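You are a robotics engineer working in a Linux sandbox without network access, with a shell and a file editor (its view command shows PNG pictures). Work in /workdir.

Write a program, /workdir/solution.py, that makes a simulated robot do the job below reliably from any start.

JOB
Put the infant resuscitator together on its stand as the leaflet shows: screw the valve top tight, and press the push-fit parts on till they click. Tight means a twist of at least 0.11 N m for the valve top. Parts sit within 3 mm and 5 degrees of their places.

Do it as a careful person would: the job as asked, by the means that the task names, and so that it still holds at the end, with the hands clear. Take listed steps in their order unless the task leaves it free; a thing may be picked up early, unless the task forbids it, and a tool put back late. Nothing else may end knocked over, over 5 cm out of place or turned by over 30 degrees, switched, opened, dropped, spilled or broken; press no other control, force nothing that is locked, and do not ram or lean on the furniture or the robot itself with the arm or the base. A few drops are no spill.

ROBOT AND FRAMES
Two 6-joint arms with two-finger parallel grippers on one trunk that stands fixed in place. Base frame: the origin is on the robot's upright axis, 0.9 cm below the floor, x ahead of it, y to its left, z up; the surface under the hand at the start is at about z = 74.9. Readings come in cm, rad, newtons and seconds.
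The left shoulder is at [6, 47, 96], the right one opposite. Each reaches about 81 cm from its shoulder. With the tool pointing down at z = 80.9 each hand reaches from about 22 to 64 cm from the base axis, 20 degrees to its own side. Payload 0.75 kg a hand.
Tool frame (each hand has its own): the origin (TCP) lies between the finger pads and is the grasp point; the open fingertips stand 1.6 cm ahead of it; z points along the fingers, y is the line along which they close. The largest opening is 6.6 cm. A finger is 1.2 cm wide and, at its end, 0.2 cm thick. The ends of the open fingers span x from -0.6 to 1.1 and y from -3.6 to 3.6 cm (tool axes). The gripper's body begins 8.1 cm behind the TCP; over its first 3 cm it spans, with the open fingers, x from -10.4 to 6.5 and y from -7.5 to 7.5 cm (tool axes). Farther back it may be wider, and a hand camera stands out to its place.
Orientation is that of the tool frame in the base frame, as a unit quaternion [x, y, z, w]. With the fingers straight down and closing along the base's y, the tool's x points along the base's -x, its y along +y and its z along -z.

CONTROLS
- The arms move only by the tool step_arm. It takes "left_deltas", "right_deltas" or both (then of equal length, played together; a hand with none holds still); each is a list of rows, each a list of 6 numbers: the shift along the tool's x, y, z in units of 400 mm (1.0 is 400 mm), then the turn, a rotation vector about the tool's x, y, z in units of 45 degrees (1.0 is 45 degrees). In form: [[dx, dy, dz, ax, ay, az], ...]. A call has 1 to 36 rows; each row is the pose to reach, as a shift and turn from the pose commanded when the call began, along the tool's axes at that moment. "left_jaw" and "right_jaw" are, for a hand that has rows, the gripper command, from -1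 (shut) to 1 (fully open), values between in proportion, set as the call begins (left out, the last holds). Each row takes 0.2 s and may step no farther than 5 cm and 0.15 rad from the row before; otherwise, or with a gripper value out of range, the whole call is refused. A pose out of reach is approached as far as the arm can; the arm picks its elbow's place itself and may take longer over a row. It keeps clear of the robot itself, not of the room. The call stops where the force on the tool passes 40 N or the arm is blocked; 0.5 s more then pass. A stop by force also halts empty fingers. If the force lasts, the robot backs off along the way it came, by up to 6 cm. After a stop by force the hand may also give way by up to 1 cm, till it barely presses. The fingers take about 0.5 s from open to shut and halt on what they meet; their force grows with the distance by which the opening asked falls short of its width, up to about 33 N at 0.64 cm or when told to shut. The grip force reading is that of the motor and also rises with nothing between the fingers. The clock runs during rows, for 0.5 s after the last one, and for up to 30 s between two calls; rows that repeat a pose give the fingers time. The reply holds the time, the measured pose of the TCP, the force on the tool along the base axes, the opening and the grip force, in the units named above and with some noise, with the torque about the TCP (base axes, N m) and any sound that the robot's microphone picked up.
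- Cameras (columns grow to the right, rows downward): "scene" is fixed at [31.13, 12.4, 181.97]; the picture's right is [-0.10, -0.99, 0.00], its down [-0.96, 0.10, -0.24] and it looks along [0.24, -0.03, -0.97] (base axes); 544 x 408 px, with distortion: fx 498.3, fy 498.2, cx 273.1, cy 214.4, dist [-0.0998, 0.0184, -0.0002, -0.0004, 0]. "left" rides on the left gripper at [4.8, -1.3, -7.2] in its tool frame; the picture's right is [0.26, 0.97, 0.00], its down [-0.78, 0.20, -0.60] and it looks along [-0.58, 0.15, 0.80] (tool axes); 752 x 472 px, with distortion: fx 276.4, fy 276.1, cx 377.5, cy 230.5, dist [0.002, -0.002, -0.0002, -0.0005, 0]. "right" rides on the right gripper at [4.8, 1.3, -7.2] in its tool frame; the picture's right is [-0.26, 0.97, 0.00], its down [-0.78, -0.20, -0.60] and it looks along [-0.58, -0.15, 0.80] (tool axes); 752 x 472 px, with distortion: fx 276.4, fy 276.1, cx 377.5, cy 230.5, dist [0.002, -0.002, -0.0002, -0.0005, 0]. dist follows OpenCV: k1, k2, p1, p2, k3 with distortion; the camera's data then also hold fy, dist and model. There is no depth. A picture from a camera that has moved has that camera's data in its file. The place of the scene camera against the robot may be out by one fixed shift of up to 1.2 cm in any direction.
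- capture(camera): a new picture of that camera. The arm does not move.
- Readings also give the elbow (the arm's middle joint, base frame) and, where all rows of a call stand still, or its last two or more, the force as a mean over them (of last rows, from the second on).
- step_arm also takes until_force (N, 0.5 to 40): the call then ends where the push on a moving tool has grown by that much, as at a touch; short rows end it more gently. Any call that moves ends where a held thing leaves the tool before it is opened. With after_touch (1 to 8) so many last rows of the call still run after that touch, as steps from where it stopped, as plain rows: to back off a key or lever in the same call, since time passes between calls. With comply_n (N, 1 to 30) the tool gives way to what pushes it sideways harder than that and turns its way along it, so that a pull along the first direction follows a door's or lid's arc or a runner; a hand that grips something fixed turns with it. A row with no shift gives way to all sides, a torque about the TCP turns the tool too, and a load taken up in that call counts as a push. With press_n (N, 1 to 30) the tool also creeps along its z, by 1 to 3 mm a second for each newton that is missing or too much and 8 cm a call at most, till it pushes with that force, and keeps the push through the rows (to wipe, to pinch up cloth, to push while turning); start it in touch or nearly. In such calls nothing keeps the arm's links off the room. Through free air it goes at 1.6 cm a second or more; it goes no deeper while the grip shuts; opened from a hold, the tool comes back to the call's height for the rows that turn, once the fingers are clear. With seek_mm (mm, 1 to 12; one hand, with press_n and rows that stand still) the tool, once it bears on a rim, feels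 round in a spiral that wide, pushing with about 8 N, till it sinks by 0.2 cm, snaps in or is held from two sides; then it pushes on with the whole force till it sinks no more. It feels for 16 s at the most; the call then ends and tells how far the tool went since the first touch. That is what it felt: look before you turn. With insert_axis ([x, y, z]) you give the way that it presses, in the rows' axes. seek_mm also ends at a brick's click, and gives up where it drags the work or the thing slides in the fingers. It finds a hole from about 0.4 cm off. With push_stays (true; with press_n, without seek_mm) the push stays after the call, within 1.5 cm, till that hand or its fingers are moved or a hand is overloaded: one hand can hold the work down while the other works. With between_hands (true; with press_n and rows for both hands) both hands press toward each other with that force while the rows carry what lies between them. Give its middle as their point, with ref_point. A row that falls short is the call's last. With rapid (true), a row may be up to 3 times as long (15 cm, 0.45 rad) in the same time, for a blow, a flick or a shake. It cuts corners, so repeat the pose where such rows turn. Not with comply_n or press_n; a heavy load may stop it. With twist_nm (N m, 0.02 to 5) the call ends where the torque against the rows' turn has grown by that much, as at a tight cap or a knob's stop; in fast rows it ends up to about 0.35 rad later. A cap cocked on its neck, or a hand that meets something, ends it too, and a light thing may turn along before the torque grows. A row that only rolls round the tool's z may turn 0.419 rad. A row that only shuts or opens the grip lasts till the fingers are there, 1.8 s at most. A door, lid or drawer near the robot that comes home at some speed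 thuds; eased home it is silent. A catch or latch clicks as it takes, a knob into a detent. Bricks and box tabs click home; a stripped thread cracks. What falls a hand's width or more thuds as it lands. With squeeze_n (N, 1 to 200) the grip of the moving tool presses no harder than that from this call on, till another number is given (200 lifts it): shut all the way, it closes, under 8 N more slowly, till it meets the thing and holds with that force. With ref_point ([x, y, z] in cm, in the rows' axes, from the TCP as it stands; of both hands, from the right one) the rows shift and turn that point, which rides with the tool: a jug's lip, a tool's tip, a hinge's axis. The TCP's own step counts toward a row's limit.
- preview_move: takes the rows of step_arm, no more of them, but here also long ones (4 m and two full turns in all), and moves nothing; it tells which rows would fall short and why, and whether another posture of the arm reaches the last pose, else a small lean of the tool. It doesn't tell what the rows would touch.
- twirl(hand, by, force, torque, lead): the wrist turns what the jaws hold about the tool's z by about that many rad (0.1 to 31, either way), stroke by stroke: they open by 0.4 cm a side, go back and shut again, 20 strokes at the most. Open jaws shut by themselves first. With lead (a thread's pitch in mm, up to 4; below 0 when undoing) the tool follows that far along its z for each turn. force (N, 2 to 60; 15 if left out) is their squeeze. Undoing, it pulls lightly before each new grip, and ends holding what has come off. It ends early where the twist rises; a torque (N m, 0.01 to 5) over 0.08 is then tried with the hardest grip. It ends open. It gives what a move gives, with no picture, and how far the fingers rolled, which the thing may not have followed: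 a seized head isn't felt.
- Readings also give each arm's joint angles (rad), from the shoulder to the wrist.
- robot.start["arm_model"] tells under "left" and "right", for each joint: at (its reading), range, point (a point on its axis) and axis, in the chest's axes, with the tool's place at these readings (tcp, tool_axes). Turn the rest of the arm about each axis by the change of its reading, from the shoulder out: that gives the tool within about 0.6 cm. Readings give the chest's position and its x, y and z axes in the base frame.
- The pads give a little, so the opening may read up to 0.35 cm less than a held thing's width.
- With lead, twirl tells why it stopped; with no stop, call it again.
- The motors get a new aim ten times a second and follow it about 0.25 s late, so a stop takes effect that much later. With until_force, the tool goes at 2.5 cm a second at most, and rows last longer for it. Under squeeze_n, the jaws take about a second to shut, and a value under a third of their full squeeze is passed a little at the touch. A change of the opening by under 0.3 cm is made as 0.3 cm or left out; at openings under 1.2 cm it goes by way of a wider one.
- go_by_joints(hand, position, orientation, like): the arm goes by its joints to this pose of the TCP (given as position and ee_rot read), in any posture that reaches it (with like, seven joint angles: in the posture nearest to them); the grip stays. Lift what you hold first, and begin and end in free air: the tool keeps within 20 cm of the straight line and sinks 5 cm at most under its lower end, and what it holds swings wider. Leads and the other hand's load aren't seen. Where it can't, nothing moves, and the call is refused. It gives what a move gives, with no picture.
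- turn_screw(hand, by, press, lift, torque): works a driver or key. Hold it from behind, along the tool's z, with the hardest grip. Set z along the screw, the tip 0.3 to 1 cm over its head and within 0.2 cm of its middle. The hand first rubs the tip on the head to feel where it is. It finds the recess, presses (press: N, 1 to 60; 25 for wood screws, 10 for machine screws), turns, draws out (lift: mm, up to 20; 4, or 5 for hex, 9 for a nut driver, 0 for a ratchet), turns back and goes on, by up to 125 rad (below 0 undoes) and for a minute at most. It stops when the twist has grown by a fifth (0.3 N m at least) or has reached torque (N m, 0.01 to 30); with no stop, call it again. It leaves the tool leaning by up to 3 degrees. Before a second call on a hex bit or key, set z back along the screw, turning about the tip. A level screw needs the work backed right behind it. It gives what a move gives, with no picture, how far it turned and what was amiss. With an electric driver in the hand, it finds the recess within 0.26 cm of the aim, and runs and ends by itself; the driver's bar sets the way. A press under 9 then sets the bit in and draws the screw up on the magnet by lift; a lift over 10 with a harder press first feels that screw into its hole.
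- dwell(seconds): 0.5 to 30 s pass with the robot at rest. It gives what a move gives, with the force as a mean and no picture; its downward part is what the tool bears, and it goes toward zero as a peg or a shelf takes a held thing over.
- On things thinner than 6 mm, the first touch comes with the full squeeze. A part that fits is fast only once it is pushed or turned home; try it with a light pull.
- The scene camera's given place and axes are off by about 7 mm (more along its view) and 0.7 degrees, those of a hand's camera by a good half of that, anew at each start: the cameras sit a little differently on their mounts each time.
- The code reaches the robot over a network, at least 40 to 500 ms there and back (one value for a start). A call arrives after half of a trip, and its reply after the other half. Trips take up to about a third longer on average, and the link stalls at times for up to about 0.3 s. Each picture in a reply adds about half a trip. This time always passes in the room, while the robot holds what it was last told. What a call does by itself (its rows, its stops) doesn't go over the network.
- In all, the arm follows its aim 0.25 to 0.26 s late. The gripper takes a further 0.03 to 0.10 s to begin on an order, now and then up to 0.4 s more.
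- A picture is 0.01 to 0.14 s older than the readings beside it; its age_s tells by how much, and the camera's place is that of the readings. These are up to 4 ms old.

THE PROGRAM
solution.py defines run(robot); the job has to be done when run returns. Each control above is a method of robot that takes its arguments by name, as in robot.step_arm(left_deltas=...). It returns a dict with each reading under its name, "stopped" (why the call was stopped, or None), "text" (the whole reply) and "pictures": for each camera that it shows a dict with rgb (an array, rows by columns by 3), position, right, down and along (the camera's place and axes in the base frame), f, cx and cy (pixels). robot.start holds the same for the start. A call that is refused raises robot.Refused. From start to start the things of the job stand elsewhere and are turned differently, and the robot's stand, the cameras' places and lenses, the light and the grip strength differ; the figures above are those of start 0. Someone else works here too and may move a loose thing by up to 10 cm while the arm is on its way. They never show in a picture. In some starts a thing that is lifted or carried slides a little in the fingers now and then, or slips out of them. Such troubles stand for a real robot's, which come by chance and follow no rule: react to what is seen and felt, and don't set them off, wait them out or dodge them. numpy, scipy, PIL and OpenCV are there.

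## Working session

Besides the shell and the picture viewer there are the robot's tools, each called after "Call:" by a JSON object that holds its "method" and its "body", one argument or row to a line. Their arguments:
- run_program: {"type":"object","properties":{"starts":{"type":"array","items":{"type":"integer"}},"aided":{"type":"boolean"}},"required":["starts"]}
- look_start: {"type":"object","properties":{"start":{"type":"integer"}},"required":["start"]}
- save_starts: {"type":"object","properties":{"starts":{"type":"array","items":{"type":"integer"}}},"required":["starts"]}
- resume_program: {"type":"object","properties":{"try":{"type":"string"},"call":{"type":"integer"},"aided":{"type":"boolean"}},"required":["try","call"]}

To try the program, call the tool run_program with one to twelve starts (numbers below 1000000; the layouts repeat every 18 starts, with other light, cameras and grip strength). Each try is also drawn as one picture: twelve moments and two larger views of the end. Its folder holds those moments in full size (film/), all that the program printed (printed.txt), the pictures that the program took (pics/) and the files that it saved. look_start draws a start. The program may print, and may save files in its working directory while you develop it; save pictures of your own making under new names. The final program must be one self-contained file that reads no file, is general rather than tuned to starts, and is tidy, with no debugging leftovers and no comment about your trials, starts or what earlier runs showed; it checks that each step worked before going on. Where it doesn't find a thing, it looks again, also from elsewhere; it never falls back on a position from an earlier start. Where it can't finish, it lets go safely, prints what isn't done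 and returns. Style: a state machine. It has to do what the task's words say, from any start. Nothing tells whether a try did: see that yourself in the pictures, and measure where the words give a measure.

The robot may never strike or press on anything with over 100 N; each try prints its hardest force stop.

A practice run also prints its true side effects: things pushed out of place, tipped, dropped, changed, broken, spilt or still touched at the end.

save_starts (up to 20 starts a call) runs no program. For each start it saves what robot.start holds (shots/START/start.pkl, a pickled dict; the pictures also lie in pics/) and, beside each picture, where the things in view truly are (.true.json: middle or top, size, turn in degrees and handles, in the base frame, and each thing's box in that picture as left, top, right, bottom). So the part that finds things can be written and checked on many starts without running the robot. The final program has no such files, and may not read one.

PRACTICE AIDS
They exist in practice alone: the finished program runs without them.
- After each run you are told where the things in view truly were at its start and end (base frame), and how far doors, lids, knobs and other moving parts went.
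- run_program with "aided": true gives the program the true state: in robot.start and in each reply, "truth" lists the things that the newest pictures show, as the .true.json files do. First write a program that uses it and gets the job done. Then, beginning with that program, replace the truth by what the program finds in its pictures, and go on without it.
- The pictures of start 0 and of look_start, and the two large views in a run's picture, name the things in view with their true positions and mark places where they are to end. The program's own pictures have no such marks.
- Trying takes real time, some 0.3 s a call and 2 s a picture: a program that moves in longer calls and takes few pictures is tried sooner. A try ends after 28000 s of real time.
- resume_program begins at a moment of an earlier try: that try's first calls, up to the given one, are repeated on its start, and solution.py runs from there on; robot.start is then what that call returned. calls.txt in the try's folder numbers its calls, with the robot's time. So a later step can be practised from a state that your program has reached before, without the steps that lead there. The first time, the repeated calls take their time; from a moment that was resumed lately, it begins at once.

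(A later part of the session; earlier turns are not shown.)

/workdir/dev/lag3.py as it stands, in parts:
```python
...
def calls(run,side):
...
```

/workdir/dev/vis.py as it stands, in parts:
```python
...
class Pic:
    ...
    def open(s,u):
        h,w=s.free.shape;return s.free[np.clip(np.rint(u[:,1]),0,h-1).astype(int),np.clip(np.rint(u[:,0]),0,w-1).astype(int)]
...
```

Call:
{"method": "run_program", "body": {
  "starts": [212,213,214,215,216,217,218,219,220,221,222,223]
}}

```text
start 212: the program ran to its end; ended at 1745 s after 797 calls; force stops 0; side effects: none; picture: runs/048_start212/film.png
truly, at the start (base frame, cm): resuscitator stand middle [51.3, 8.3, 76.5], turned -147.0 degrees; intake housing middle [38.3, 32.2, 78.5], turned 42.0 degrees; intake disc middle [37.7, 49.0, 76.1], turned -9.0 degrees; lip valve middle [41.6, -8.1, 76.0], turned -170.0 degrees; membrane ring middle [32.8, -29.4, 75.3], turned 21.0 degrees; resuscitator bag middle [49.6, 45.7, 78.6], turned -124.0 degrees; valve body middle [37.5, 41.8, 77.5], turned 63.0 degrees; valve top middle [40.2, -24.0, 78.0], turned -85.0 degrees; exhaust diverter middle [51.9, -14.5, 76.4], turned 145.0 degrees; face mask middle [42.4, -32.0, 77.5], turned -109.0 degrees; pressure limiter middle [59.2, -41.3, 75.8], turned 102.0 degrees; bag parts tray middle [42.6, 38.0, 75.4], turned -97.0 degrees; valve parts tray middle [45.7, -23.6, 75.4], turned -85.0 degrees
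truly, at the end (base frame, cm): resuscitator stand middle [36.3, 1.5, 76.5], turned -151.0 degrees; resuscitator bag middle [36.4, 1.5, 86.0], turned 131.0 degrees; valve body middle [37.3, -0.3, 93.3], turned -62.0 degrees; valve top middle [36.4, 1.5, 96.8], turned 25.0 degrees; exhaust diverter middle [36.1, 2.0, 96.6], turned -61.0 degrees; face mask middle [36.4, 1.5, 99.5], turned 9.0 degrees; pressure limiter middle [38.7, -2.9, 95.4], turned -28.0 degrees; bag parts tray middle [42.6, 38.0, 75.4], turned -97.0 degrees; valve parts tray middle [45.7, -23.6, 75.4], turned -85.0 degrees; theatre towel middle [63.0, -52.7, 77.0], its own corners [[61.0, -54.8, 74.8], [57.7, -63.5, 78.0], [66.4, -59.8, 78.5], [67.3, -45.1, 74.8]], 19% lying open
The resuscitator is put together.

start 213: the program ran to its end; ended at 1582 s after 798 calls; force stops 0; side effects: none; picture: runs/048_start213/film.png
truly, at the start (base frame, cm): resuscitator stand middle [41.9, -2.7, 76.1], turned 179.0 degrees; intake housing middle [63.6, 22.2, 78.1], turned -136.0 degrees; intake disc middle [48.0, 35.8, 75.7], turned -122.0 degrees; lip valve middle [34.5, -30.5, 75.6], turned 95.0 degrees; membrane ring middle [43.3, -39.6, 75.7], turned -23.0 degrees; resuscitator bag middle [56.1, 36.0, 78.3], turned -100.0 degrees; valve body middle [56.0, 21.9, 77.1], turned -29.0 degrees; valve top middle [45.4, -23.8, 77.6], turned 90.0 degrees; exhaust diverter middle [53.9, -23.0, 76.0], turned -86.0 degrees; face mask middle [59.2, -31.2, 77.1], turned -133.0 degrees; pressure limiter middle [49.0, -31.1, 76.2], turned -173.0 degrees; valve parts tray middle [50.8, -29.3, 75.0], turned -86.0 degrees; bag parts tray middle [55.3, 27.8, 75.0], turned -77.0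 degrees
truly, at the end (base frame, cm): resuscitator stand middle [39.9, -3.7, 76.1], turned 178.0 degrees; intake housing middle [39.9, -3.8, 78.6], turned -178.0 degrees; resuscitator bag middle [39.9, -3.8, 85.6], turned 74.0 degrees; valve body middle [39.8, -5.8, 92.9], turned -94.0 degrees; valve top middle [39.9, -3.8, 96.4], turned 93.0 degrees; exhaust diverter middle [39.9, -3.2, 96.2], turned -93.0 degrees; face mask middle [39.9, -3.8, 99.1], turned -91.0 degrees; valve parts tray middle [50.8, -29.3, 75.0], turned -86.0 degrees; bag parts tray middle [55.3, 27.8, 75.0], turned -77.0 degrees; theatre towel middle [62.3, -59.6, 76.5], its own corners [[60.1, -61.5, 74.4], [56.1, -69.9, 77.5], [65.1, -66.9, 78.1], [67.0, -52.3, 74.4]], 19% lying open
The resuscitator is put together.

start 214: the program ran to its end; ended at 1837 s after 871 calls; force stops 0; side effects: none; picture: runs/048_start214/film.png
truly, at the start (base frame, cm): resuscitator stand middle [50.6, -3.5, 75.6], turned -121.0 degrees; intake housing middle [62.3, 28.4, 76.8], turned 151.0 degrees; intake disc middle [39.3, 29.6, 75.2], turned -77.0 degrees; lip valve middle [41.5, -27.6, 75.9], turned 10.0 degrees; membrane ring middle [48.7, -40.8, 75.1], turned -8.0 degrees; resuscitator bag middle [47.8, 31.3, 77.7], turned -43.0 degrees; valve body middle [45.6, 20.8, 76.6], turned -71.0 degrees; valve top middle [44.7, -34.6, 77.1], turned -84.0 degrees; exhaust diverter middle [53.0, -27.5, 75.4], turned -84.0 degrees; face mask middle [58.7, -47.4, 75.8], turned 128.0 degrees; pressure limiter middle [58.2, -29.3, 75.6], turned -143.0 degrees; valve parts tray middle [50.2, -34.0, 74.5], turned -84.0 degrees; bag parts tray middle [44.3, 26.6, 74.5], turned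 -100.0 degrees
truly, at the end (base frame, cm): resuscitator stand middle [40.2, -4.2, 75.6], turned -116.0 degrees; intake housing middle [40.2, -4.2, 78.1], turned 123.0 degrees; resuscitator bag middle [40.2, -4.2, 85.1], turned 118.0 degrees; valve body middle [39.4, -6.0, 92.4], turned -116.0 degrees; valve top middle [40.2, -4.2, 95.9], turned -134.0 degrees; exhaust diverter middle [40.5, -3.6, 95.7], turned -116.0 degrees; face mask middle [40.2, -4.2, 98.5], turned -175.0 degrees; pressure limiter middle [38.1, -8.7, 94.4], turned 54.0 degrees; valve parts tray middle [50.2, -34.0, 74.5], turned -84.0 degrees; bag parts tray middle [44.3, 26.6, 74.5], turned -100.0 degrees; theatre towel middle [63.6, -64.8, 76.0], its own corners [[61.5, -66.7, 73.9], [57.8, -75.3, 77.0], [66.7, -72.0, 77.6], [68.2, -57.3, 73.9]], 19% lying open
pick: the pressure limiter is no longer where it was
The resuscitator is put together.

start 215: the program ran to its end; ended at 1984 s after 902 calls; force stops 0; side effects: none; picture: runs/048_start215/film.png
truly, at the start (base frame, cm): resuscitator stand middle [57.4, -11.7, 75.0], turned -92.0 degrees; intake housing middle [46.4, 19.3, 77.0], turned -8.0 degrees; intake disc middle [47.1, 30.8, 74.6], turned 102.0 degrees; lip valve middle [52.9, -44.0, 74.5], turned -44.0 degrees; membrane ring middle [55.8, -33.9, 73.7], turned -116.0 degrees; resuscitator bag middle [58.4, 30.5, 77.1], turned -98.0 degrees; valve body middle [56.8, 17.1, 76.0], turned 93.0 degrees; valve top middle [34.3, -31.1, 76.5], turned -97.0 degrees; exhaust diverter middle [40.3, -24.1, 74.8], turned 81.0 degrees; face mask middle [41.5, -37.4, 76.0], turned -45.0 degrees; pressure limiter middle [39.8, -30.1, 75.0], turned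 20.0 degrees; valve parts tray middle [39.8, -31.8, 73.9], turned -97.0 degrees; bag parts tray middle [54.6, 24.0, 73.9], turned -103.0 degrees
truly, at the end (base frame, cm): resuscitator stand middle [38.8, -2.4, 75.0], turned -77.0 degrees; resuscitator bag middle [38.9, -2.4, 84.5], turned 109.0 degrees; valve top middle [38.9, -2.4, 95.3], turned 168.0 degrees; exhaust diverter middle [38.7, -1.8, 95.1], turned -70.0 degrees; face mask middle [38.9, -2.4, 97.9], turned -102.0 degrees; pressure limiter middle [39.6, -7.3, 93.8], turned -151.0 degrees; valve parts tray middle [39.8, -31.8, 73.9], turned -97.0 degrees; theatre towel middle [50.8, -70.9, 75.4], its own corners [[48.3, -72.3, 73.3], [42.8, -79.9, 76.4], [52.3, -78.6, 77.0], [56.9, -64.6, 73.3]], 19% lying open; bag parts tray middle [54.6, 24.0, 73.9], turned -103.0 degrees
pick: the intake housing is no longer where it was
pick: the exhaust diverter cannot be taken where it is
pick: the exhaust diverter cannot be taken where it is
pick: the exhaust diverter cannot be taken where it is
press_home: the exhaust diverter is no longer where it was
The resuscitator is put together.

start 216: the program ran to its end; ended at 2037 s after 815 calls; force stops 0; side effects: none; picture: runs/048_start216/film.png
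truly, at the start (base frame, cm): resuscitator stand middle [56.5, 13.4, 76.7], turned 157.0 degrees; intake housing middle [38.7, 34.9, 78.7], turned -80.0 degrees; intake disc middle [60.5, 39.0, 75.5], turned 126.0 degrees; lip valve middle [39.9, -12.5, 76.2], turned -172.0 degrees; membrane ring middle [47.8, -31.4, 76.2], turned -90.0 degrees; resuscitator bag middle [37.9, 45.5, 78.8], turned 86.0 degrees; valve body middle [47.6, 38.5, 77.7], turned 79.0 degrees; valve top middle [46.7, -25.3, 78.2], turned 77.0 degrees; exhaust diverter middle [58.2, -21.0, 76.5], turned 48.0 degrees; face mask middle [58.2, -31.5, 77.7], turned 135.0 degrees; pressure limiter middle [45.7, -8.0, 75.9], turned 83.0 degrees; bag parts tray middle [43.1, 41.3, 75.6], turned -80.0 degrees; valve parts tray middle [53.3, -24.2, 75.6], turned -90.0 degrees
truly, at the end (base frame, cm): resuscitator stand middle [41.2, 4.7, 76.7], turned 151.0 degrees; intake housing middle [41.1, 4.7, 79.2], turned -35.0 degrees; resuscitator bag middle [41.1, 4.6, 86.2], turned 126.0 degrees; valve body middle [40.2, 2.9, 93.5], turned -117.0 degrees; valve top middle [41.1, 4.6, 97.0], turned 168.0 degrees; exhaust diverter middle [41.4, 5.2, 96.8], turned -118.0 degrees; face mask middle [41.1, 4.6, 99.6], turned -142.0 degrees; pressure limiter middle [38.8, 0.2, 95.5], turned -126.0 degrees; bag parts tray middle [43.1, 41.3, 75.6], turned -80.0 degrees; valve parts tray middle [53.3, -24.2, 75.6], turned -90.0 degrees
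The resuscitator is put together.

start 217: the program ran to its end; ended at 1805 s after 850 calls; force stops 0; side effects: none; picture: runs/048_start217/film.png
truly, at the start (base frame, cm): resuscitator stand middle [40.6, -13.4, 75.9], turned -179.0 degrees; intake housing middle [56.3, 30.0, 77.1], turned 6.0 degrees; intake disc middle [38.0, 28.2, 74.7], turned 171.0 degrees; lip valve middle [31.2, -27.8, 75.3], turned 14.0 degrees; membrane ring middle [30.1, -33.9, 74.6], turned -45.0 degrees; resuscitator bag middle [56.2, 17.0, 78.0], turned 171.0 degrees; valve body middle [48.4, 12.8, 76.9], turned 106.0 degrees; valve top middle [38.5, -42.7, 77.4], turned 137.0 degrees; exhaust diverter middle [47.2, -36.1, 75.7], turned -142.0 degrees; face mask middle [46.9, -55.2, 76.9], turned 92.0 degrees; pressure limiter middle [39.7, -49.1, 75.9], turned 27.0 degrees; bag parts tray middle [50.1, 11.3, 74.8], turned -85.0 degrees; valve parts tray middle [41.9, -44.3, 74.8], turned -101.0 degrees
truly, at the end (base frame, cm): resuscitator stand middle [33.6, -9.4, 75.9], turned 179.0 degrees; resuscitator bag middle [33.6, -9.5, 85.4], turned 155.0 degrees; valve body middle [33.6, -11.5, 92.7], turned -90.0 degrees; valve top middle [33.6, -9.5, 96.2], turned -172.0 degrees; exhaust diverter middle [33.6, -8.9, 96.0], turned -90.0 degrees; face mask middle [33.6, -9.5, 98.8], turned 160.0 degrees; pressure limiter middle [33.6, -14.5, 94.7], turned -121.0 degrees; valve parts tray middle [41.9, -44.3, 74.8], turned -101.0 degrees; resuscitator leaflet middle [71.6, -37.2, 87.3], turned -91.0 degrees
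The resuscitator is put together.

start 218: the program ran to its end; ended at 1599 s after 811 calls; force stops 0; side effects: none; picture: runs/048_start218/film.png
truly, at the start (base frame, cm): resuscitator stand middle [53.7, -9.6, 76.8], turned 77.0 degrees; intake housing middle [45.1, 15.9, 78.8], turned -129.0 degrees; intake disc middle [46.1, 22.7, 76.4], turned 18.0 degrees; lip valve middle [34.8, -27.3, 76.2], turned 145.0 degrees; membrane ring middle [43.0, -56.8, 75.5], turned 124.0 degrees; resuscitator bag middle [61.7, 24.9, 79.0], turned 163.0 degrees; valve body middle [59.9, 9.9, 77.8], turned 34.0 degrees; valve top middle [38.2, -38.3, 78.3], turned -176.0 degrees; exhaust diverter middle [44.5, -43.4, 76.6], turned 95.0 degrees; face mask middle [28.4, -43.2, 77.0], turned 71.0 degrees; pressure limiter middle [39.4, -50.7, 76.8], turned -73.0 degrees; valve parts tray middle [41.3, -42.4, 75.7], turned -99.0 degrees; bag parts tray middle [53.0, 19.5, 75.7], turned -106.0 degrees; resuscitator leaflet middle [67.0, -44.3, 88.2], turned -102.0 degrees
truly, at the end (base frame, cm): resuscitator stand middle [37.3, -3.3, 76.8], turned 84.0 degrees; intake housing middle [37.4, -3.3, 79.3], turned -150.0 degrees; resuscitator bag middle [37.4, -3.3, 86.3], turned 96.0 degrees; valve body middle [37.2, -5.3, 93.6], turned -96.0 degrees; valve top middle [37.4, -3.3, 97.1], turned -45.0 degrees; exhaust diverter middle [37.4, -2.7, 96.9], turned -96.0 degrees; face mask middle [37.4, -3.3, 99.7], turned -15.0 degrees; pressure limiter middle [36.9, -8.3, 95.6], turned -126.0 degrees; valve parts tray middle [41.3, -42.4, 75.7], turned -99.0 degrees; resuscitator leaflet middle [67.0, -44.3, 88.2], turned -102.0 degrees; theatre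 towel middle [47.4, -75.2, 77.2], its own corners [[44.9, -76.7, 75.0], [39.6, -84.3, 78.2], [49.0, -82.9, 78.8], [53.4, -68.8, 75.0]], 19% lying open; bag parts tray middle [53.0, 19.5, 75.7], turned -106.0 degrees
The resuscitator is put together.

start 219: the program ran to its end; ended at 1636 s after 817 calls; force stops 0; side effects: none; picture: runs/048_start219/film.png
truly, at the start (base frame, cm): resuscitator stand middle [52.8, -0.8, 74.8], turned 103.0 degrees; intake housing middle [44.5, 35.5, 76.8], turned -169.0 degrees; intake disc middle [48.6, 21.0, 74.4], turned -110.0 degrees; lip valve middle [53.7, -42.4, 74.3], turned -159.0 degrees; membrane ring middle [37.5, -42.6, 74.4], turned 87.0 degrees; resuscitator bag middle [52.4, 33.9, 76.9], turned -173.0 degrees; valve body middle [58.7, 18.0, 75.0], turned 107.0 degrees; valve top middle [37.7, -29.1, 76.3], turned 175.0 degrees; exhaust diverter middle [44.8, -27.8, 74.7], turned -99.0 degrees; face mask middle [36.5, -35.9, 75.8], turned 159.0 degrees; pressure limiter middle [53.1, -20.2, 74.1], turned -39.0 degrees; valve parts tray middle [40.5, -33.2, 73.7], turned -99.0 degrees; bag parts tray middle [48.8, 27.3, 73.7], turned -108.0 degrees; resuscitator leaflet middle [71.6, -25.0, 86.3], turned -100.0 degrees
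truly, at the end (base frame, cm): resuscitator stand middle [38.5, -2.5, 74.8], turned 104.0 degrees; lip valve middle [38.5, -2.5, 94.3], turned -123.0 degrees; resuscitator bag middle [38.5, -2.5, 84.3], turned 106.0 degrees; valve body middle [38.9, -4.5, 91.6], turned -77.0 degrees; valve top middle [38.5, -2.5, 95.1], turned -76.0 degrees; exhaust diverter middle [38.4, -2.0, 94.9], turned -76.0 degrees; face mask middle [38.5, -2.5, 97.8], turned 99.0 degrees; pressure limiter middle [39.6, -7.4, 93.6], turned -143.0 degrees; valve parts tray middle [40.5, -33.2, 73.7], turned -99.0 degrees; bag parts tray middle [48.8, 27.3, 73.7], turned -108.0 degrees; theatre towel middle [54.5, -65.9, 75.2], its own corners [[52.1, -67.6, 73.1], [47.3, -75.6, 76.2], [56.6, -73.4, 76.8], [59.9, -59.1, 73.1]], 19% lying open
The resuscitator is put together.

start 220: the program ran to its end; ended at 1734 s after 826 calls; force stops 0; side effects: none; picture: runs/048_start220/film.png
truly, at the start (base frame, cm): resuscitator stand middle [52.1, 1.8, 75.4], turned -72.0 degrees; intake housing middle [54.8, 17.6, 76.6], turned 129.0 degrees; intake disc middle [43.6, 24.9, 75.0], turned 149.0 degrees; lip valve middle [57.5, -17.0, 75.7], turned 177.0 degrees; membrane ring middle [60.7, -21.9, 74.9], turned 107.0 degrees; resuscitator bag middle [38.6, 32.0, 77.5], turned -79.0 degrees; valve body middle [55.4, 37.3, 76.4], turned -8.0 degrees; valve top middle [48.2, -28.4, 76.9], turned -80.0 degrees; exhaust diverter middle [61.6, -35.0, 75.2], turned 6.0 degrees; face mask middle [39.0, -16.7, 75.6], turned -5.0 degrees; pressure limiter middle [66.3, -29.6, 74.6], turned -79.0 degrees; valve parts tray middle [53.6, -27.4, 74.3], turned -80.0 degrees
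truly, at the end (base frame, cm): resuscitator stand middle [38.8, -2.6, 75.4], turned -69.0 degrees; intake housing middle [38.8, -2.6, 77.9], turned 99.0 degrees; resuscitator bag middle [38.8, -2.6, 84.9], turned 106.0 degrees; valve body middle [39.6, -4.5, 92.2], turned -68.0 degrees; valve top middle [38.8, -2.6, 95.7], turned -45.0 degrees; exhaust diverter middle [38.6, -2.1, 95.5], turned -68.0 degrees; face mask middle [38.8, -2.6, 98.3], turned -78.0 degrees; bag parts tray middle [47.8, 31.3, 74.3], turned -67.0 degrees; valve parts tray middle [53.6, -27.4, 74.3], turned -80.0 degrees
pick: the lip valve is no longer where it was
The resuscitator is put together.

start 221: the program ran to its end; ended at 1810 s after 976 calls; force stops 0; side effects: none; picture: runs/048_start221/film.png
truly, at the start (base frame, cm): resuscitator stand middle [50.6, -10.1, 74.8], turned 47.0 degrees; intake housing middle [60.4, 25.3, 76.0], turned 1.0 degrees; intake disc middle [43.6, 20.9, 74.4], turned 97.0 degrees; lip valve middle [52.7, -41.4, 74.3], turned 66.0 degrees; membrane ring middle [26.8, -31.9, 73.6], turned 39.0 degrees; resuscitator bag middle [50.8, 24.4, 80.3], turned -80.0 degrees; valve body middle [55.9, 15.2, 75.8], turned -9.0 degrees; valve top middle [38.4, -24.4, 76.3], turned 109.0 degrees; exhaust diverter middle [44.6, -31.5, 74.7], turned -128.0 degrees; face mask middle [44.0, -50.2, 75.0], turned -117.0 degrees; pressure limiter middle [51.2, -33.6, 74.9], turned -38.0 degrees; valve parts tray middle [41.8, -33.5, 73.7], turned -103.0 degrees; bag parts tray middle [46.6, 19.1, 73.7], turned -80.0 degrees; resuscitator leaflet middle [75.6, -33.0, 86.3], turned -93.0 degrees
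truly, at the end (base frame, cm): resuscitator stand middle [35.5, -4.8, 74.8], turned 53.0 degrees; lip valve middle [35.4, -4.9, 94.3], turned 138.0 degrees; resuscitator bag middle [35.4, -4.9, 84.3], turned -110.0 degrees; valve body middle [34.2, -6.5, 91.6], turned -127.0 degrees; valve top middle [35.4, -4.9, 95.1], turned 139.0 degrees; face mask middle [35.4, -4.9, 97.8], turned -136.0 degrees; pressure limiter middle [32.4, -8.9, 93.6], turned -132.0 degrees; valve parts tray middle [41.8, -33.5, 73.7], turned -103.0 degrees; theatre towel middle [53.8, -68.5, 75.2], its own corners [[51.5, -70.3, 73.1], [47.0, -78.4, 76.2], [56.1, -76.0, 76.8], [59.1, -61.6, 73.1]], 19% lying open; bag parts tray middle [46.6, 19.1, 73.7], turned -80.0 degrees
The resuscitator is put together.

start 222: the program ran to its end; ended at 2022 s after 889 calls; force stops 0; side effects: none; picture: runs/048_start222/film.png
truly, at the start (base frame, cm): resuscitator stand middle [58.3, -12.0, 76.6], turned -53.0 degrees; intake housing middle [53.8, 22.5, 78.6], turned 177.0 degrees; intake disc middle [55.1, 30.0, 76.2], turned -144.0 degrees; lip valve middle [56.6, -31.4, 76.0], turned 40.0 degrees; membrane ring middle [36.1, -39.2, 76.1], turned -24.0 degrees; resuscitator bag middle [71.5, 28.1, 78.7], turned 76.0 degrees; valve body middle [65.9, 18.7, 77.6], turned 86.0 degrees; valve top middle [36.7, -33.5, 78.1], turned -109.0 degrees; exhaust diverter middle [40.7, -26.6, 76.4], turned -33.0 degrees; face mask middle [43.8, -39.3, 77.6], turned 10.0 degrees; pressure limiter middle [50.7, -50.3, 75.8], turned -145.0 degrees; valve parts tray middle [41.8, -35.3, 75.5], turned -109.0 degrees; bag parts tray middle [62.2, 24.3, 75.5], turned -101.0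 degrees
truly, at the end (base frame, cm): resuscitator stand middle [42.5, -6.0, 76.6], turned -47.0 degrees; intake housing middle [42.5, -6.1, 79.1], turned 148.0 degrees; resuscitator bag middle [42.5, -6.1, 86.1], turned 136.0 degrees; valve body middle [41.0, -7.4, 93.4], turned -137.0 degrees; valve top middle [42.5, -6.1, 96.9], turned -179.0 degrees; exhaust diverter middle [42.9, -5.7, 96.6], turned -136.0 degrees; face mask middle [42.5, -6.1, 99.5], turned -34.0 degrees; pressure limiter middle [38.9, -9.5, 95.4], turned 148.0 degrees; valve parts tray middle [41.8, -35.3, 75.5], turned -109.0 degrees; theatre towel middle [54.3, -67.2, 77.0], its own corners [[51.8, -68.7, 74.8], [46.4, -76.3, 78.0], [55.8, -74.9, 78.5], [60.3, -60.9, 74.8]], 19% lying open
The resuscitator is put together.

start 223: the program ran to its end; ended at 2421 s after 951 calls; force stops 0; side effects: none; picture: runs/048_start223/film.png
truly, at the start (base frame, cm): resuscitator stand middle [50.8, 3.3, 75.0], turned -25.0 degrees; intake housing middle [39.9, 26.8, 77.0], turned -101.0 degrees; intake disc middle [28.9, 25.4, 73.8], turned -40.0 degrees; lip valve middle [57.4, -25.7, 75.2], turned 6.0 degrees; membrane ring middle [51.0, -35.2, 74.5], turned -76.0 degrees; resuscitator bag middle [39.0, 35.9, 77.1], turned 145.0 degrees; valve body middle [50.3, 26.6, 76.0], turned -13.0 degrees; valve top middle [49.2, -28.2, 76.5], turned -76.0 degrees; exhaust diverter middle [55.6, -19.3, 74.8], turned -122.0 degrees; face mask middle [43.0, -34.1, 75.2], turned 20.0 degrees; pressure limiter middle [66.2, -21.3, 74.2], turned 113.0 degrees; bag parts tray middle [43.5, 28.7, 73.9], turned -79.0 degrees; valve parts tray middle [54.6, -26.8, 73.9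], turned -76.0 degrees
truly, at the end (base frame, cm): resuscitator stand middle [38.6, 2.9, 75.0], turned -28.0 degrees; intake housing middle [38.5, 2.9, 77.5], turned 166.0 degrees; resuscitator bag middle [38.5, 2.9, 84.5], turned 81.0 degrees; valve body middle [37.5, 1.1, 91.8], turned -119.0 degrees; valve top middle [38.5, 2.9, 95.3], turned 24.0 degrees; exhaust diverter middle [38.8, 3.4, 95.1], turned -119.0 degrees; face mask middle [38.5, 2.9, 97.9], turned -31.0 degrees; pressure limiter middle [36.1, -1.5, 93.8], turned -67.0 degrees; bag parts tray middle [43.5, 28.7, 73.9], turned -79.0 degrees; valve parts tray middle [54.5, -26.9, 73.9], turned -76.0 degrees
carry: the left arm was stopped: stopped in row 11 (left hand): the held thing left the tool; the commanded pose is now the measured one
pick: the valve body is no longer where it was
The resuscitator is put together.
```

```bash
cd /workdir; ls runs/048_start215; ls runs/048_start215/pics | wc -l; sed -n 640,720p runs/048_start215/calls.txt | cut -c1-130; ls runs/048_start215/pics | sed -n 1,12p
```

```text
calls.txt
film
film.png
pics
printed.txt
solution.py
540
640 1352.1 s capture
641 1357.3 s step_arm
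642 1362.1 s step_arm
643 1369.8 s step_arm
644 1369.9 s capture
645 1370.9 s go_by_joints
646 1371.7 s go_by_joints
647 1379.3 s step_arm
648 1386.4 s step_arm
649 1386.5 s capture
650 1393.6 s step_arm
651 1400.2 s step_arm
652 1400.3 s capture
653 1401.2 s go_by_joints
654 1402.0 s go_by_joints
655 1408.5 s step_arm
656 1413.6 s step_arm
657 1418.5 s step_arm
658 1418.6 s capture
659 1423.7 s step_arm
660 1428.5 s step_arm
661 1428.6 s capture
662 1433.7 s step_arm
663 1433.8 s capture
664 1438.2 s step_arm
665 1438.3 s capture
666 1440.6 s step_arm
667 1440.7 s capture
668 1443.2 s step_arm
669 1443.3 s capture
670 1447.1 s step_arm
671 1447.2 s capture
672 1450.7 s step_arm
673 1455.7 s step_arm
674 1455.9 s capture
675 1460.2 s step_arm
676 1460.3 s capture
677 1462.6 s step_arm
678 1462.7 s capture
679 1465.3 s step_arm
680 1465.4 s capture
681 1469.1 s step_arm
682 1469.2 s capture
683 1473.3 s step_arm
684 1503.3 s step_arm
685 1503.5 s capture
686 1512.3 s step_arm
687 1512.4 s capture
688 1514.8 s step_arm
689 1514.9 s capture
690 1516.4 s step_arm
691 1518.8 s step_arm
692 1523.4 s step_arm
693 1525.0 s step_arm
694 1527.9 s step_arm
695 1528.0 s capture
696 1536.0 s step_arm
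697 1543.5 s step_arm
698 1549.9 s step_arm
699 1556.2 s step_arm
700 1556.3 s capture
701 1556.7 s capture
702 1557.0 s capture
703 1557.5 s capture
704 1560.8 s step_arm
705 1561.0 s capture
706 1561.5 s capture
707 1565.4 s step_arm
708 1568.3 s step_arm
709 1569.5 s step_arm
710 1571.7 s step_arm
711 1574.2 s step_arm
712 1574.3 s capture
713 1574.7 s capture
714 1575.2 s capture
715 1578.5 s step_arm
716 1581.0 s step_arm
717 1583.4 s step_arm
718 1583.5 s capture
719 1583.9 s capture
720 1584.3 s capture
000_left.json
000_left.png
000_right.json
000_right.png
000_scene.json
000_scene.png
002_left.json
002_left.png
008_right.json
008_right.png
011_scene.json
011_scene.png
```

View /workdir/runs/048_start215/film.png

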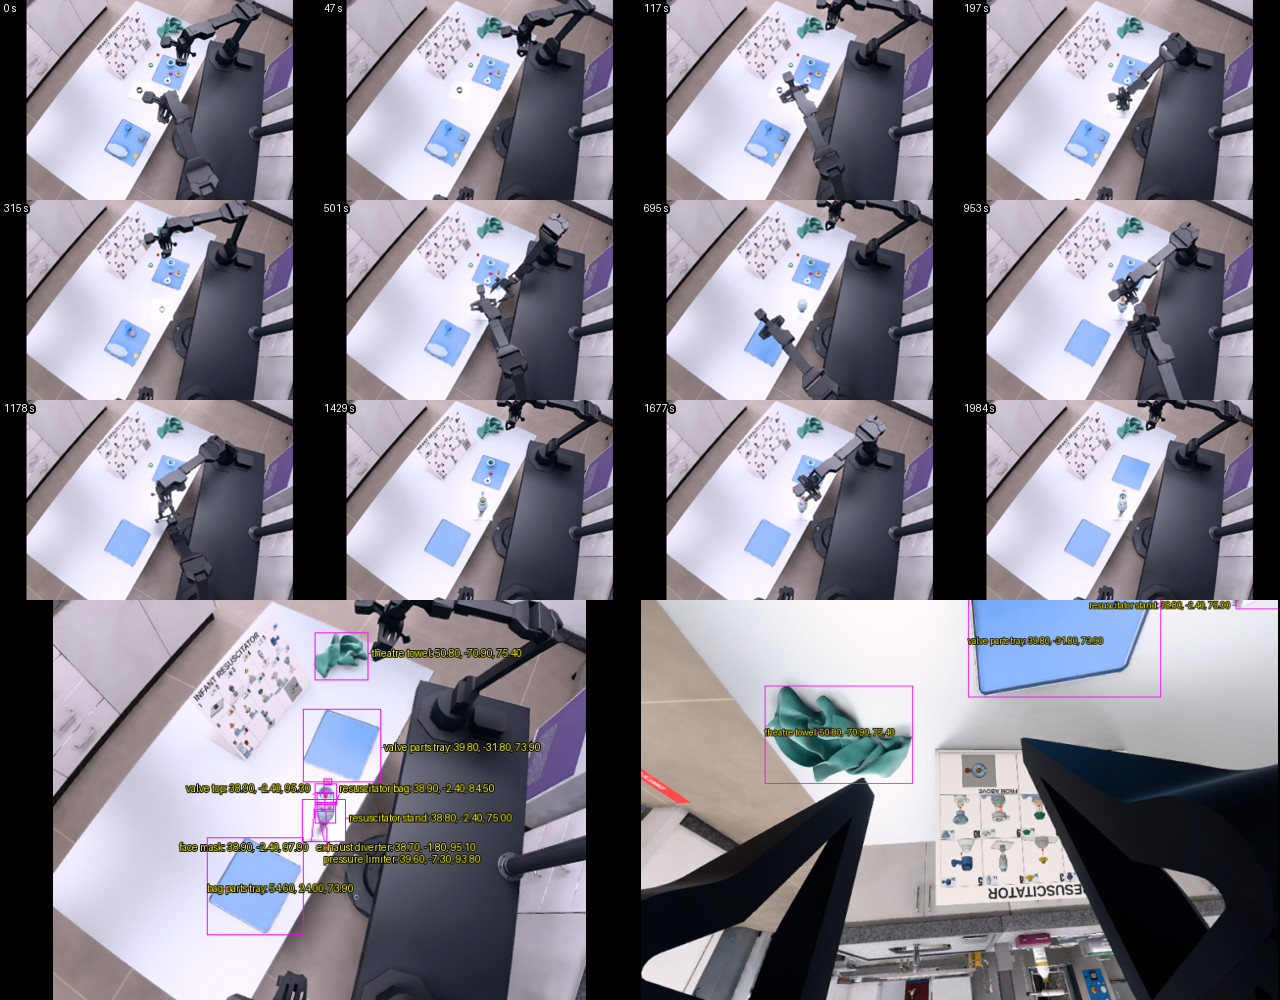

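```bash
cd /workdir; sed -n 575,640p runs/048_start215/calls.txt | awk '{printf "%s:%s ", $1, substr($4,1,4)}'; echo; python - <<'E'
import cv2,glob,numpy as np,os
F=[f for f in sorted(glob.glob('runs/048_start215/pics/*.png')) if 585<=int(os.path.basename(f)[:3])<=652]
print([os.path.basename(f) for f in F])
I=[]
for f in F[-24:]:
    im=cv2.imread(f)[::-1,::-1][60:420,196:556].copy();im=cv2.resize(im,(300,300),interpolation=cv2.INTER_AREA);cv2.putText(im,os.path.basename(f),(2,14),0,.5,(0,0,255),1);I.append(im)
while len(I)%6:I.append(I[0]*0)
cv2.imwrite('view/a.png',np.vstack([np.hstack(I[i:i+6]) for i in range(0,len(I),6)]))
E
```

```text
575:step 576:step 577:capt 578:capt 579:step 580:step 581:step 582:capt 583:step 584:capt 585:step 586:capt 587:step 588:step 589:step 590:step 591:step 592:step 593:step 594:step 595:capt 596:step 597:step 598:capt 599:capt 600:capt 601:capt 602:step 603:capt 604:capt 605:step 606:step 607:step 608:step 609:step 610:step 611:step 612:step 613:step 614:step 615:step 616:step 617:step 618:capt 619:capt 620:capt 621:step 622:step 623:step 624:step 625:capt 626:capt 627:step 628:step 629:capt 630:step 631:step 632:capt 633:step 634:capt 635:go_b 636:go_b 637:step 638:step 639:step 640:capt 
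['602_left.png', '603_right.png', '630_left.png', '631_right.png', '635_right.png', '637_right.png', '639_right.png', '649_right.png', '652_right.png']
```

View /workdir/view/a.png

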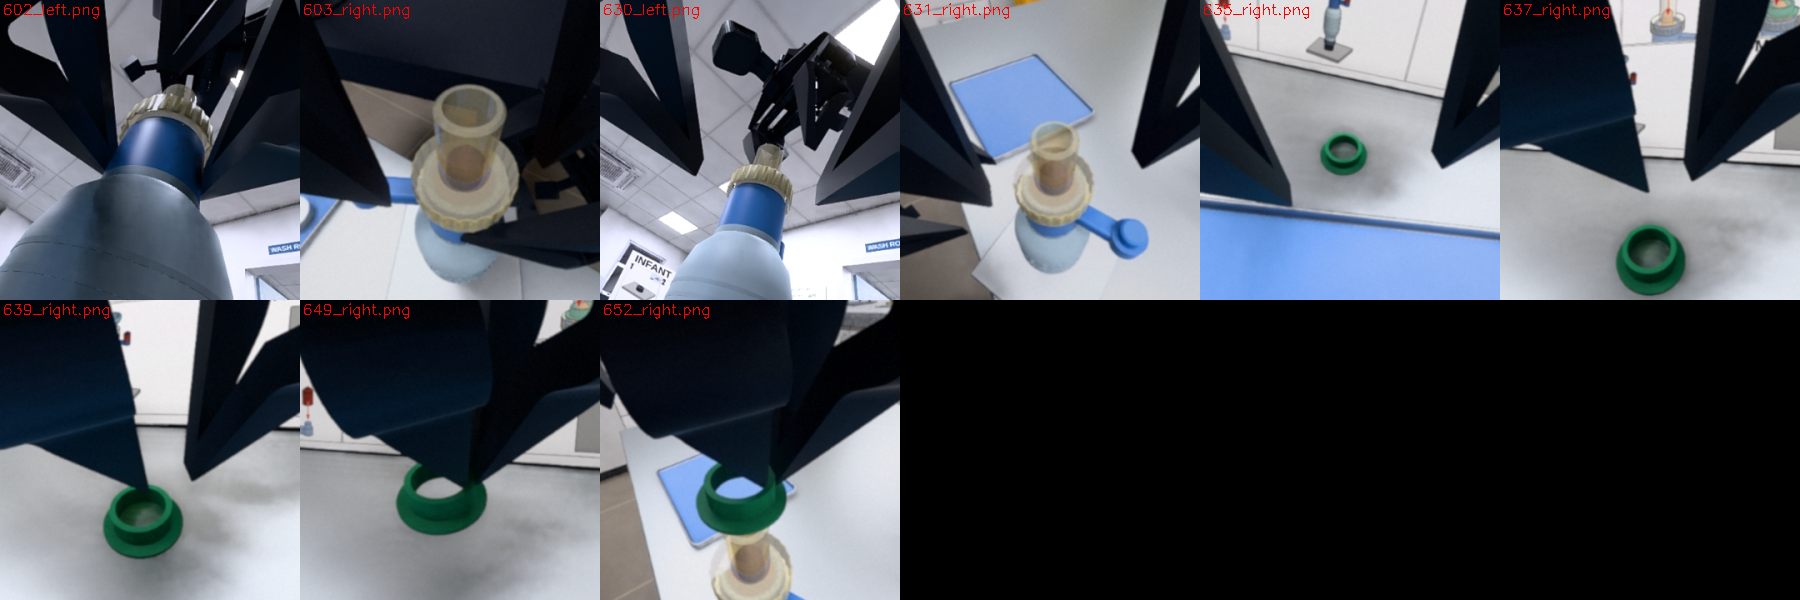

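```bash
cd /workdir; python - <<'E'
import cv2,glob,numpy as np,os
A=sorted([f for f in glob.glob('runs/048_start215/pics/*.png') if not os.path.basename(f).startswith('000_')],key=lambda f:int(os.path.basename(f).split('_')[0]))
C=[int(l.split()[0]) for l in open('runs/048_start215/calls.txt') if 'capture' in l]
print(len(A),len(C))
I=[]
for n,f in zip(C,A):
  if 582<=n<=652:
    im=cv2.imread(f)[::-1,::-1][90:420,211:541].copy();im=cv2.resize((255*(im/255)**.75).astype(np.uint8),(300,300),interpolation=cv2.INTER_AREA);cv2.putText(im,'%d %s'%(n,os.path.basename(f)),(2,14),0,.5,(0,0,255),1);I.append(im)
while len(I)%6:I.append(I[0]*0)
cv2.imwrite('view/a.png',np.vstack([np.hstack(I[i:i+6]) for i in range(0,len(I),6)]))
E
```

```text
267 267
```

View /workdir/view/a.png

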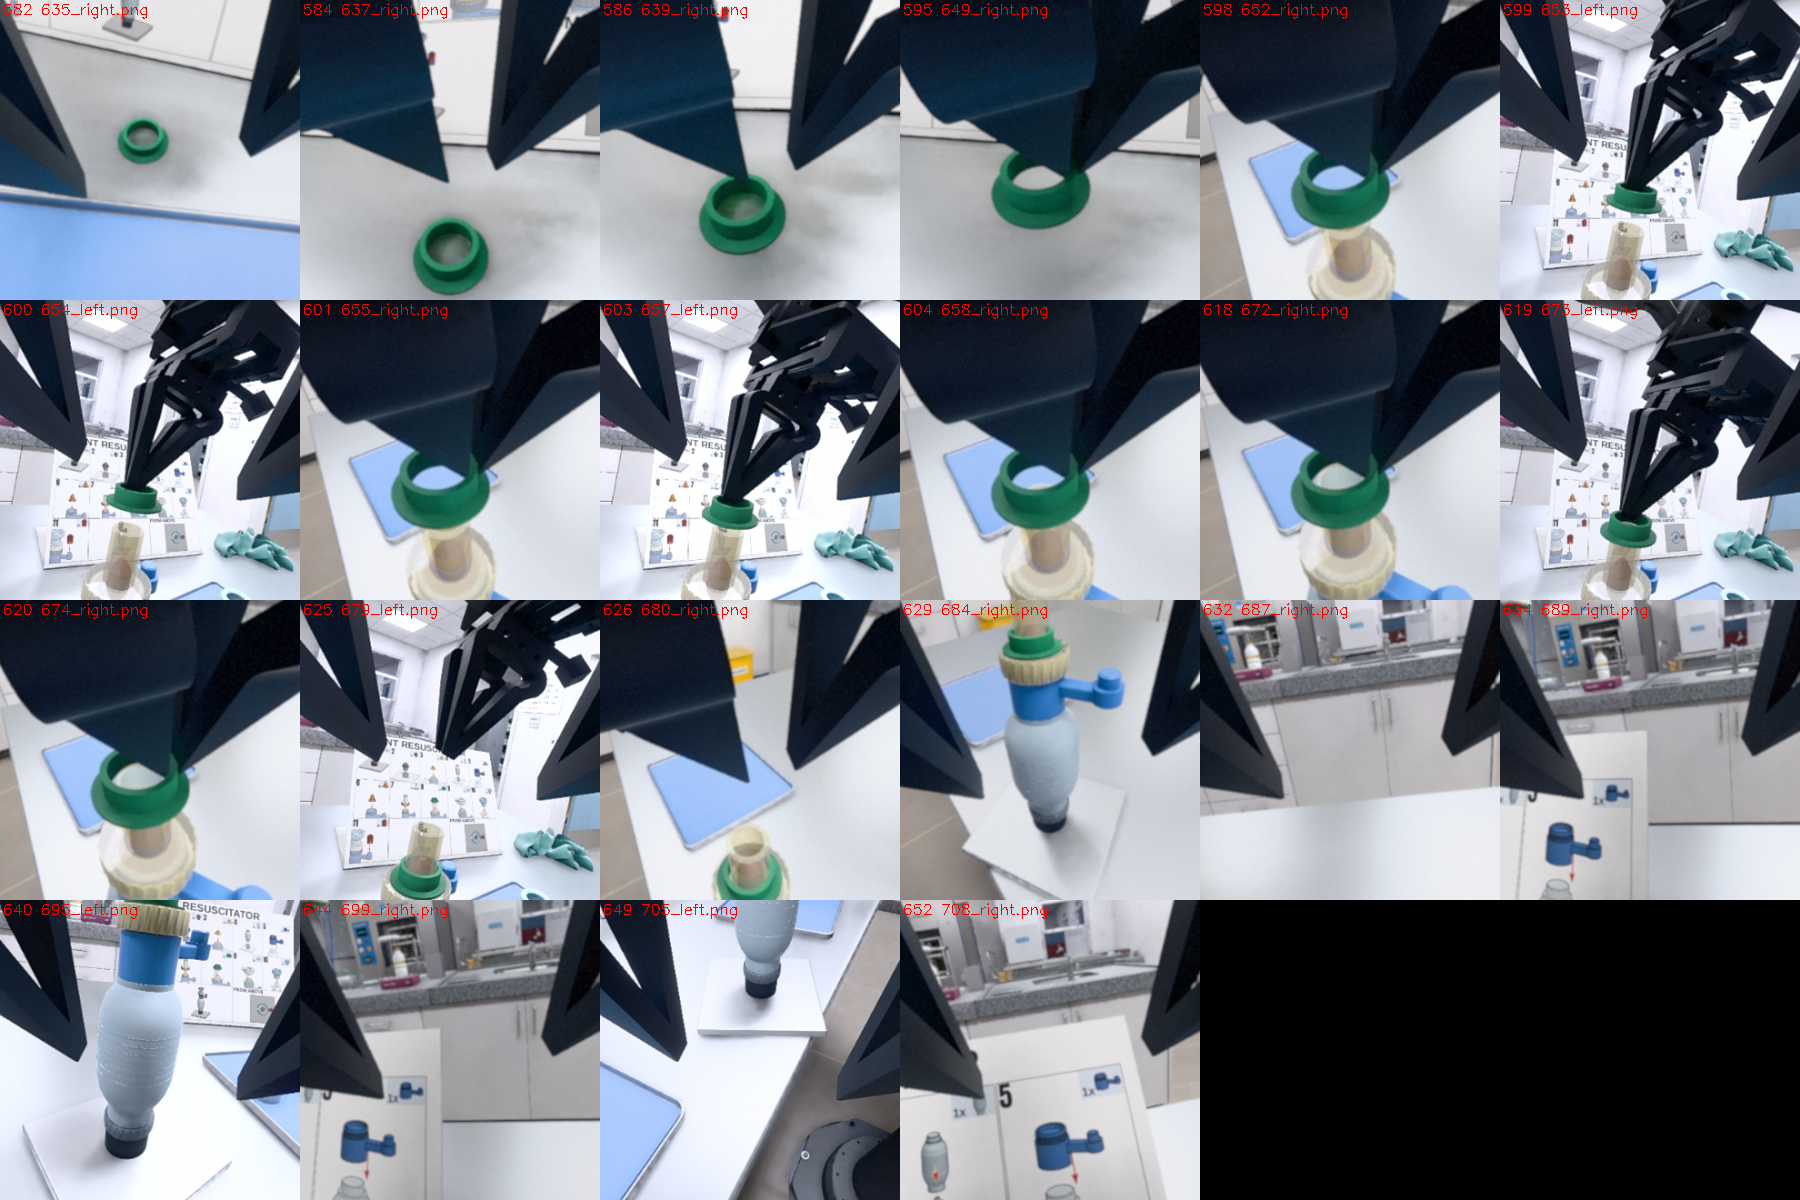

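```bash
cd /workdir; cat > dev/pics.py <<'E'
"pics.py RUN a b [crop]: sheet of an unaided run's pictures by call number"
import cv2,glob,numpy as np,os,sys
d='/workdir/runs/'+sys.argv[1];a,b=int(sys.argv[2]),int(sys.argv[3]);full=len(sys.argv)>4
A=sorted([f for f in glob.glob(d+'/pics/*.png') if not os.path.basename(f).startswith('000_')],key=lambda f:int(os.path.basename(f).split('_')[0]))
C=[int(l.split()[0]) for l in open(d+'/calls.txt') if 'capture' in l]
I=[]
for n,f in zip(C,A):
  if a<=n<=b:
    im=cv2.imread(f)[::-1,::-1];im=(im if full else im[130:470,206:546]).copy();im=cv2.resize((255*(im/255)**.85).astype(np.uint8),(600,376) if full else (300,300),interpolation=cv2.INTER_AREA);cv2.putText(im,'%d %s'%(n,os.path.basename(f)),(2,14),0,.5,(0,0,255),1);I.append(im)
k=3 if full else 6
while len(I)%k:I.append(I[0]*0)
cv2.imwrite('/workdir/view/a.png',np.vstack([np.hstack(I[i:i+k]) for i in range(0,len(I),k)]))
E
python dev/pics.py 048_start215 683 775; sed -n 683,790p runs/048_start215/calls.txt | awk '{printf "%s:%s ", $1, substr($4,1,2)}'
```

```text
683:st 684:st 685:ca 686:st 687:ca 688:st 689:ca 690:st 691:st 692:st 693:st 694:st 695:ca 696:st 697:st 698:st 699:st 700:ca 701:ca 702:ca 703:ca 704:st 705:ca 706:ca 707:st 708:st 709:st 710:st 711:st 712:ca 713:ca 714:ca 715:st 716:st 717:st 718:ca 719:ca 720:ca 721:st 722:st 723:st 724:st 725:st 726:st 727:ca 728:ca 729:st 730:st 731:st 732:st 733:ca 734:st 735:ca 736:go 737:go 738:st 739:st 740:st 741:st 742:ca 743:st 744:ca 745:ca 746:st 747:ca 748:st 749:ca 750:st 751:ca 752:st 753:st 754:st 755:st 756:st 757:st 758:st 759:st 760:st 761:st 762:ca 763:ca 764:st 765:ca 766:st 767:ca 768:st 769:ca 770:st 771:st 772:st 773:st 774:ca 775:st 776:st 777:st 778:ca 779:ca 780:ca 781:ca 782:st 783:ca 784:ca 785:st 786:st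 787:st 788:st 789:st 790:st 
```

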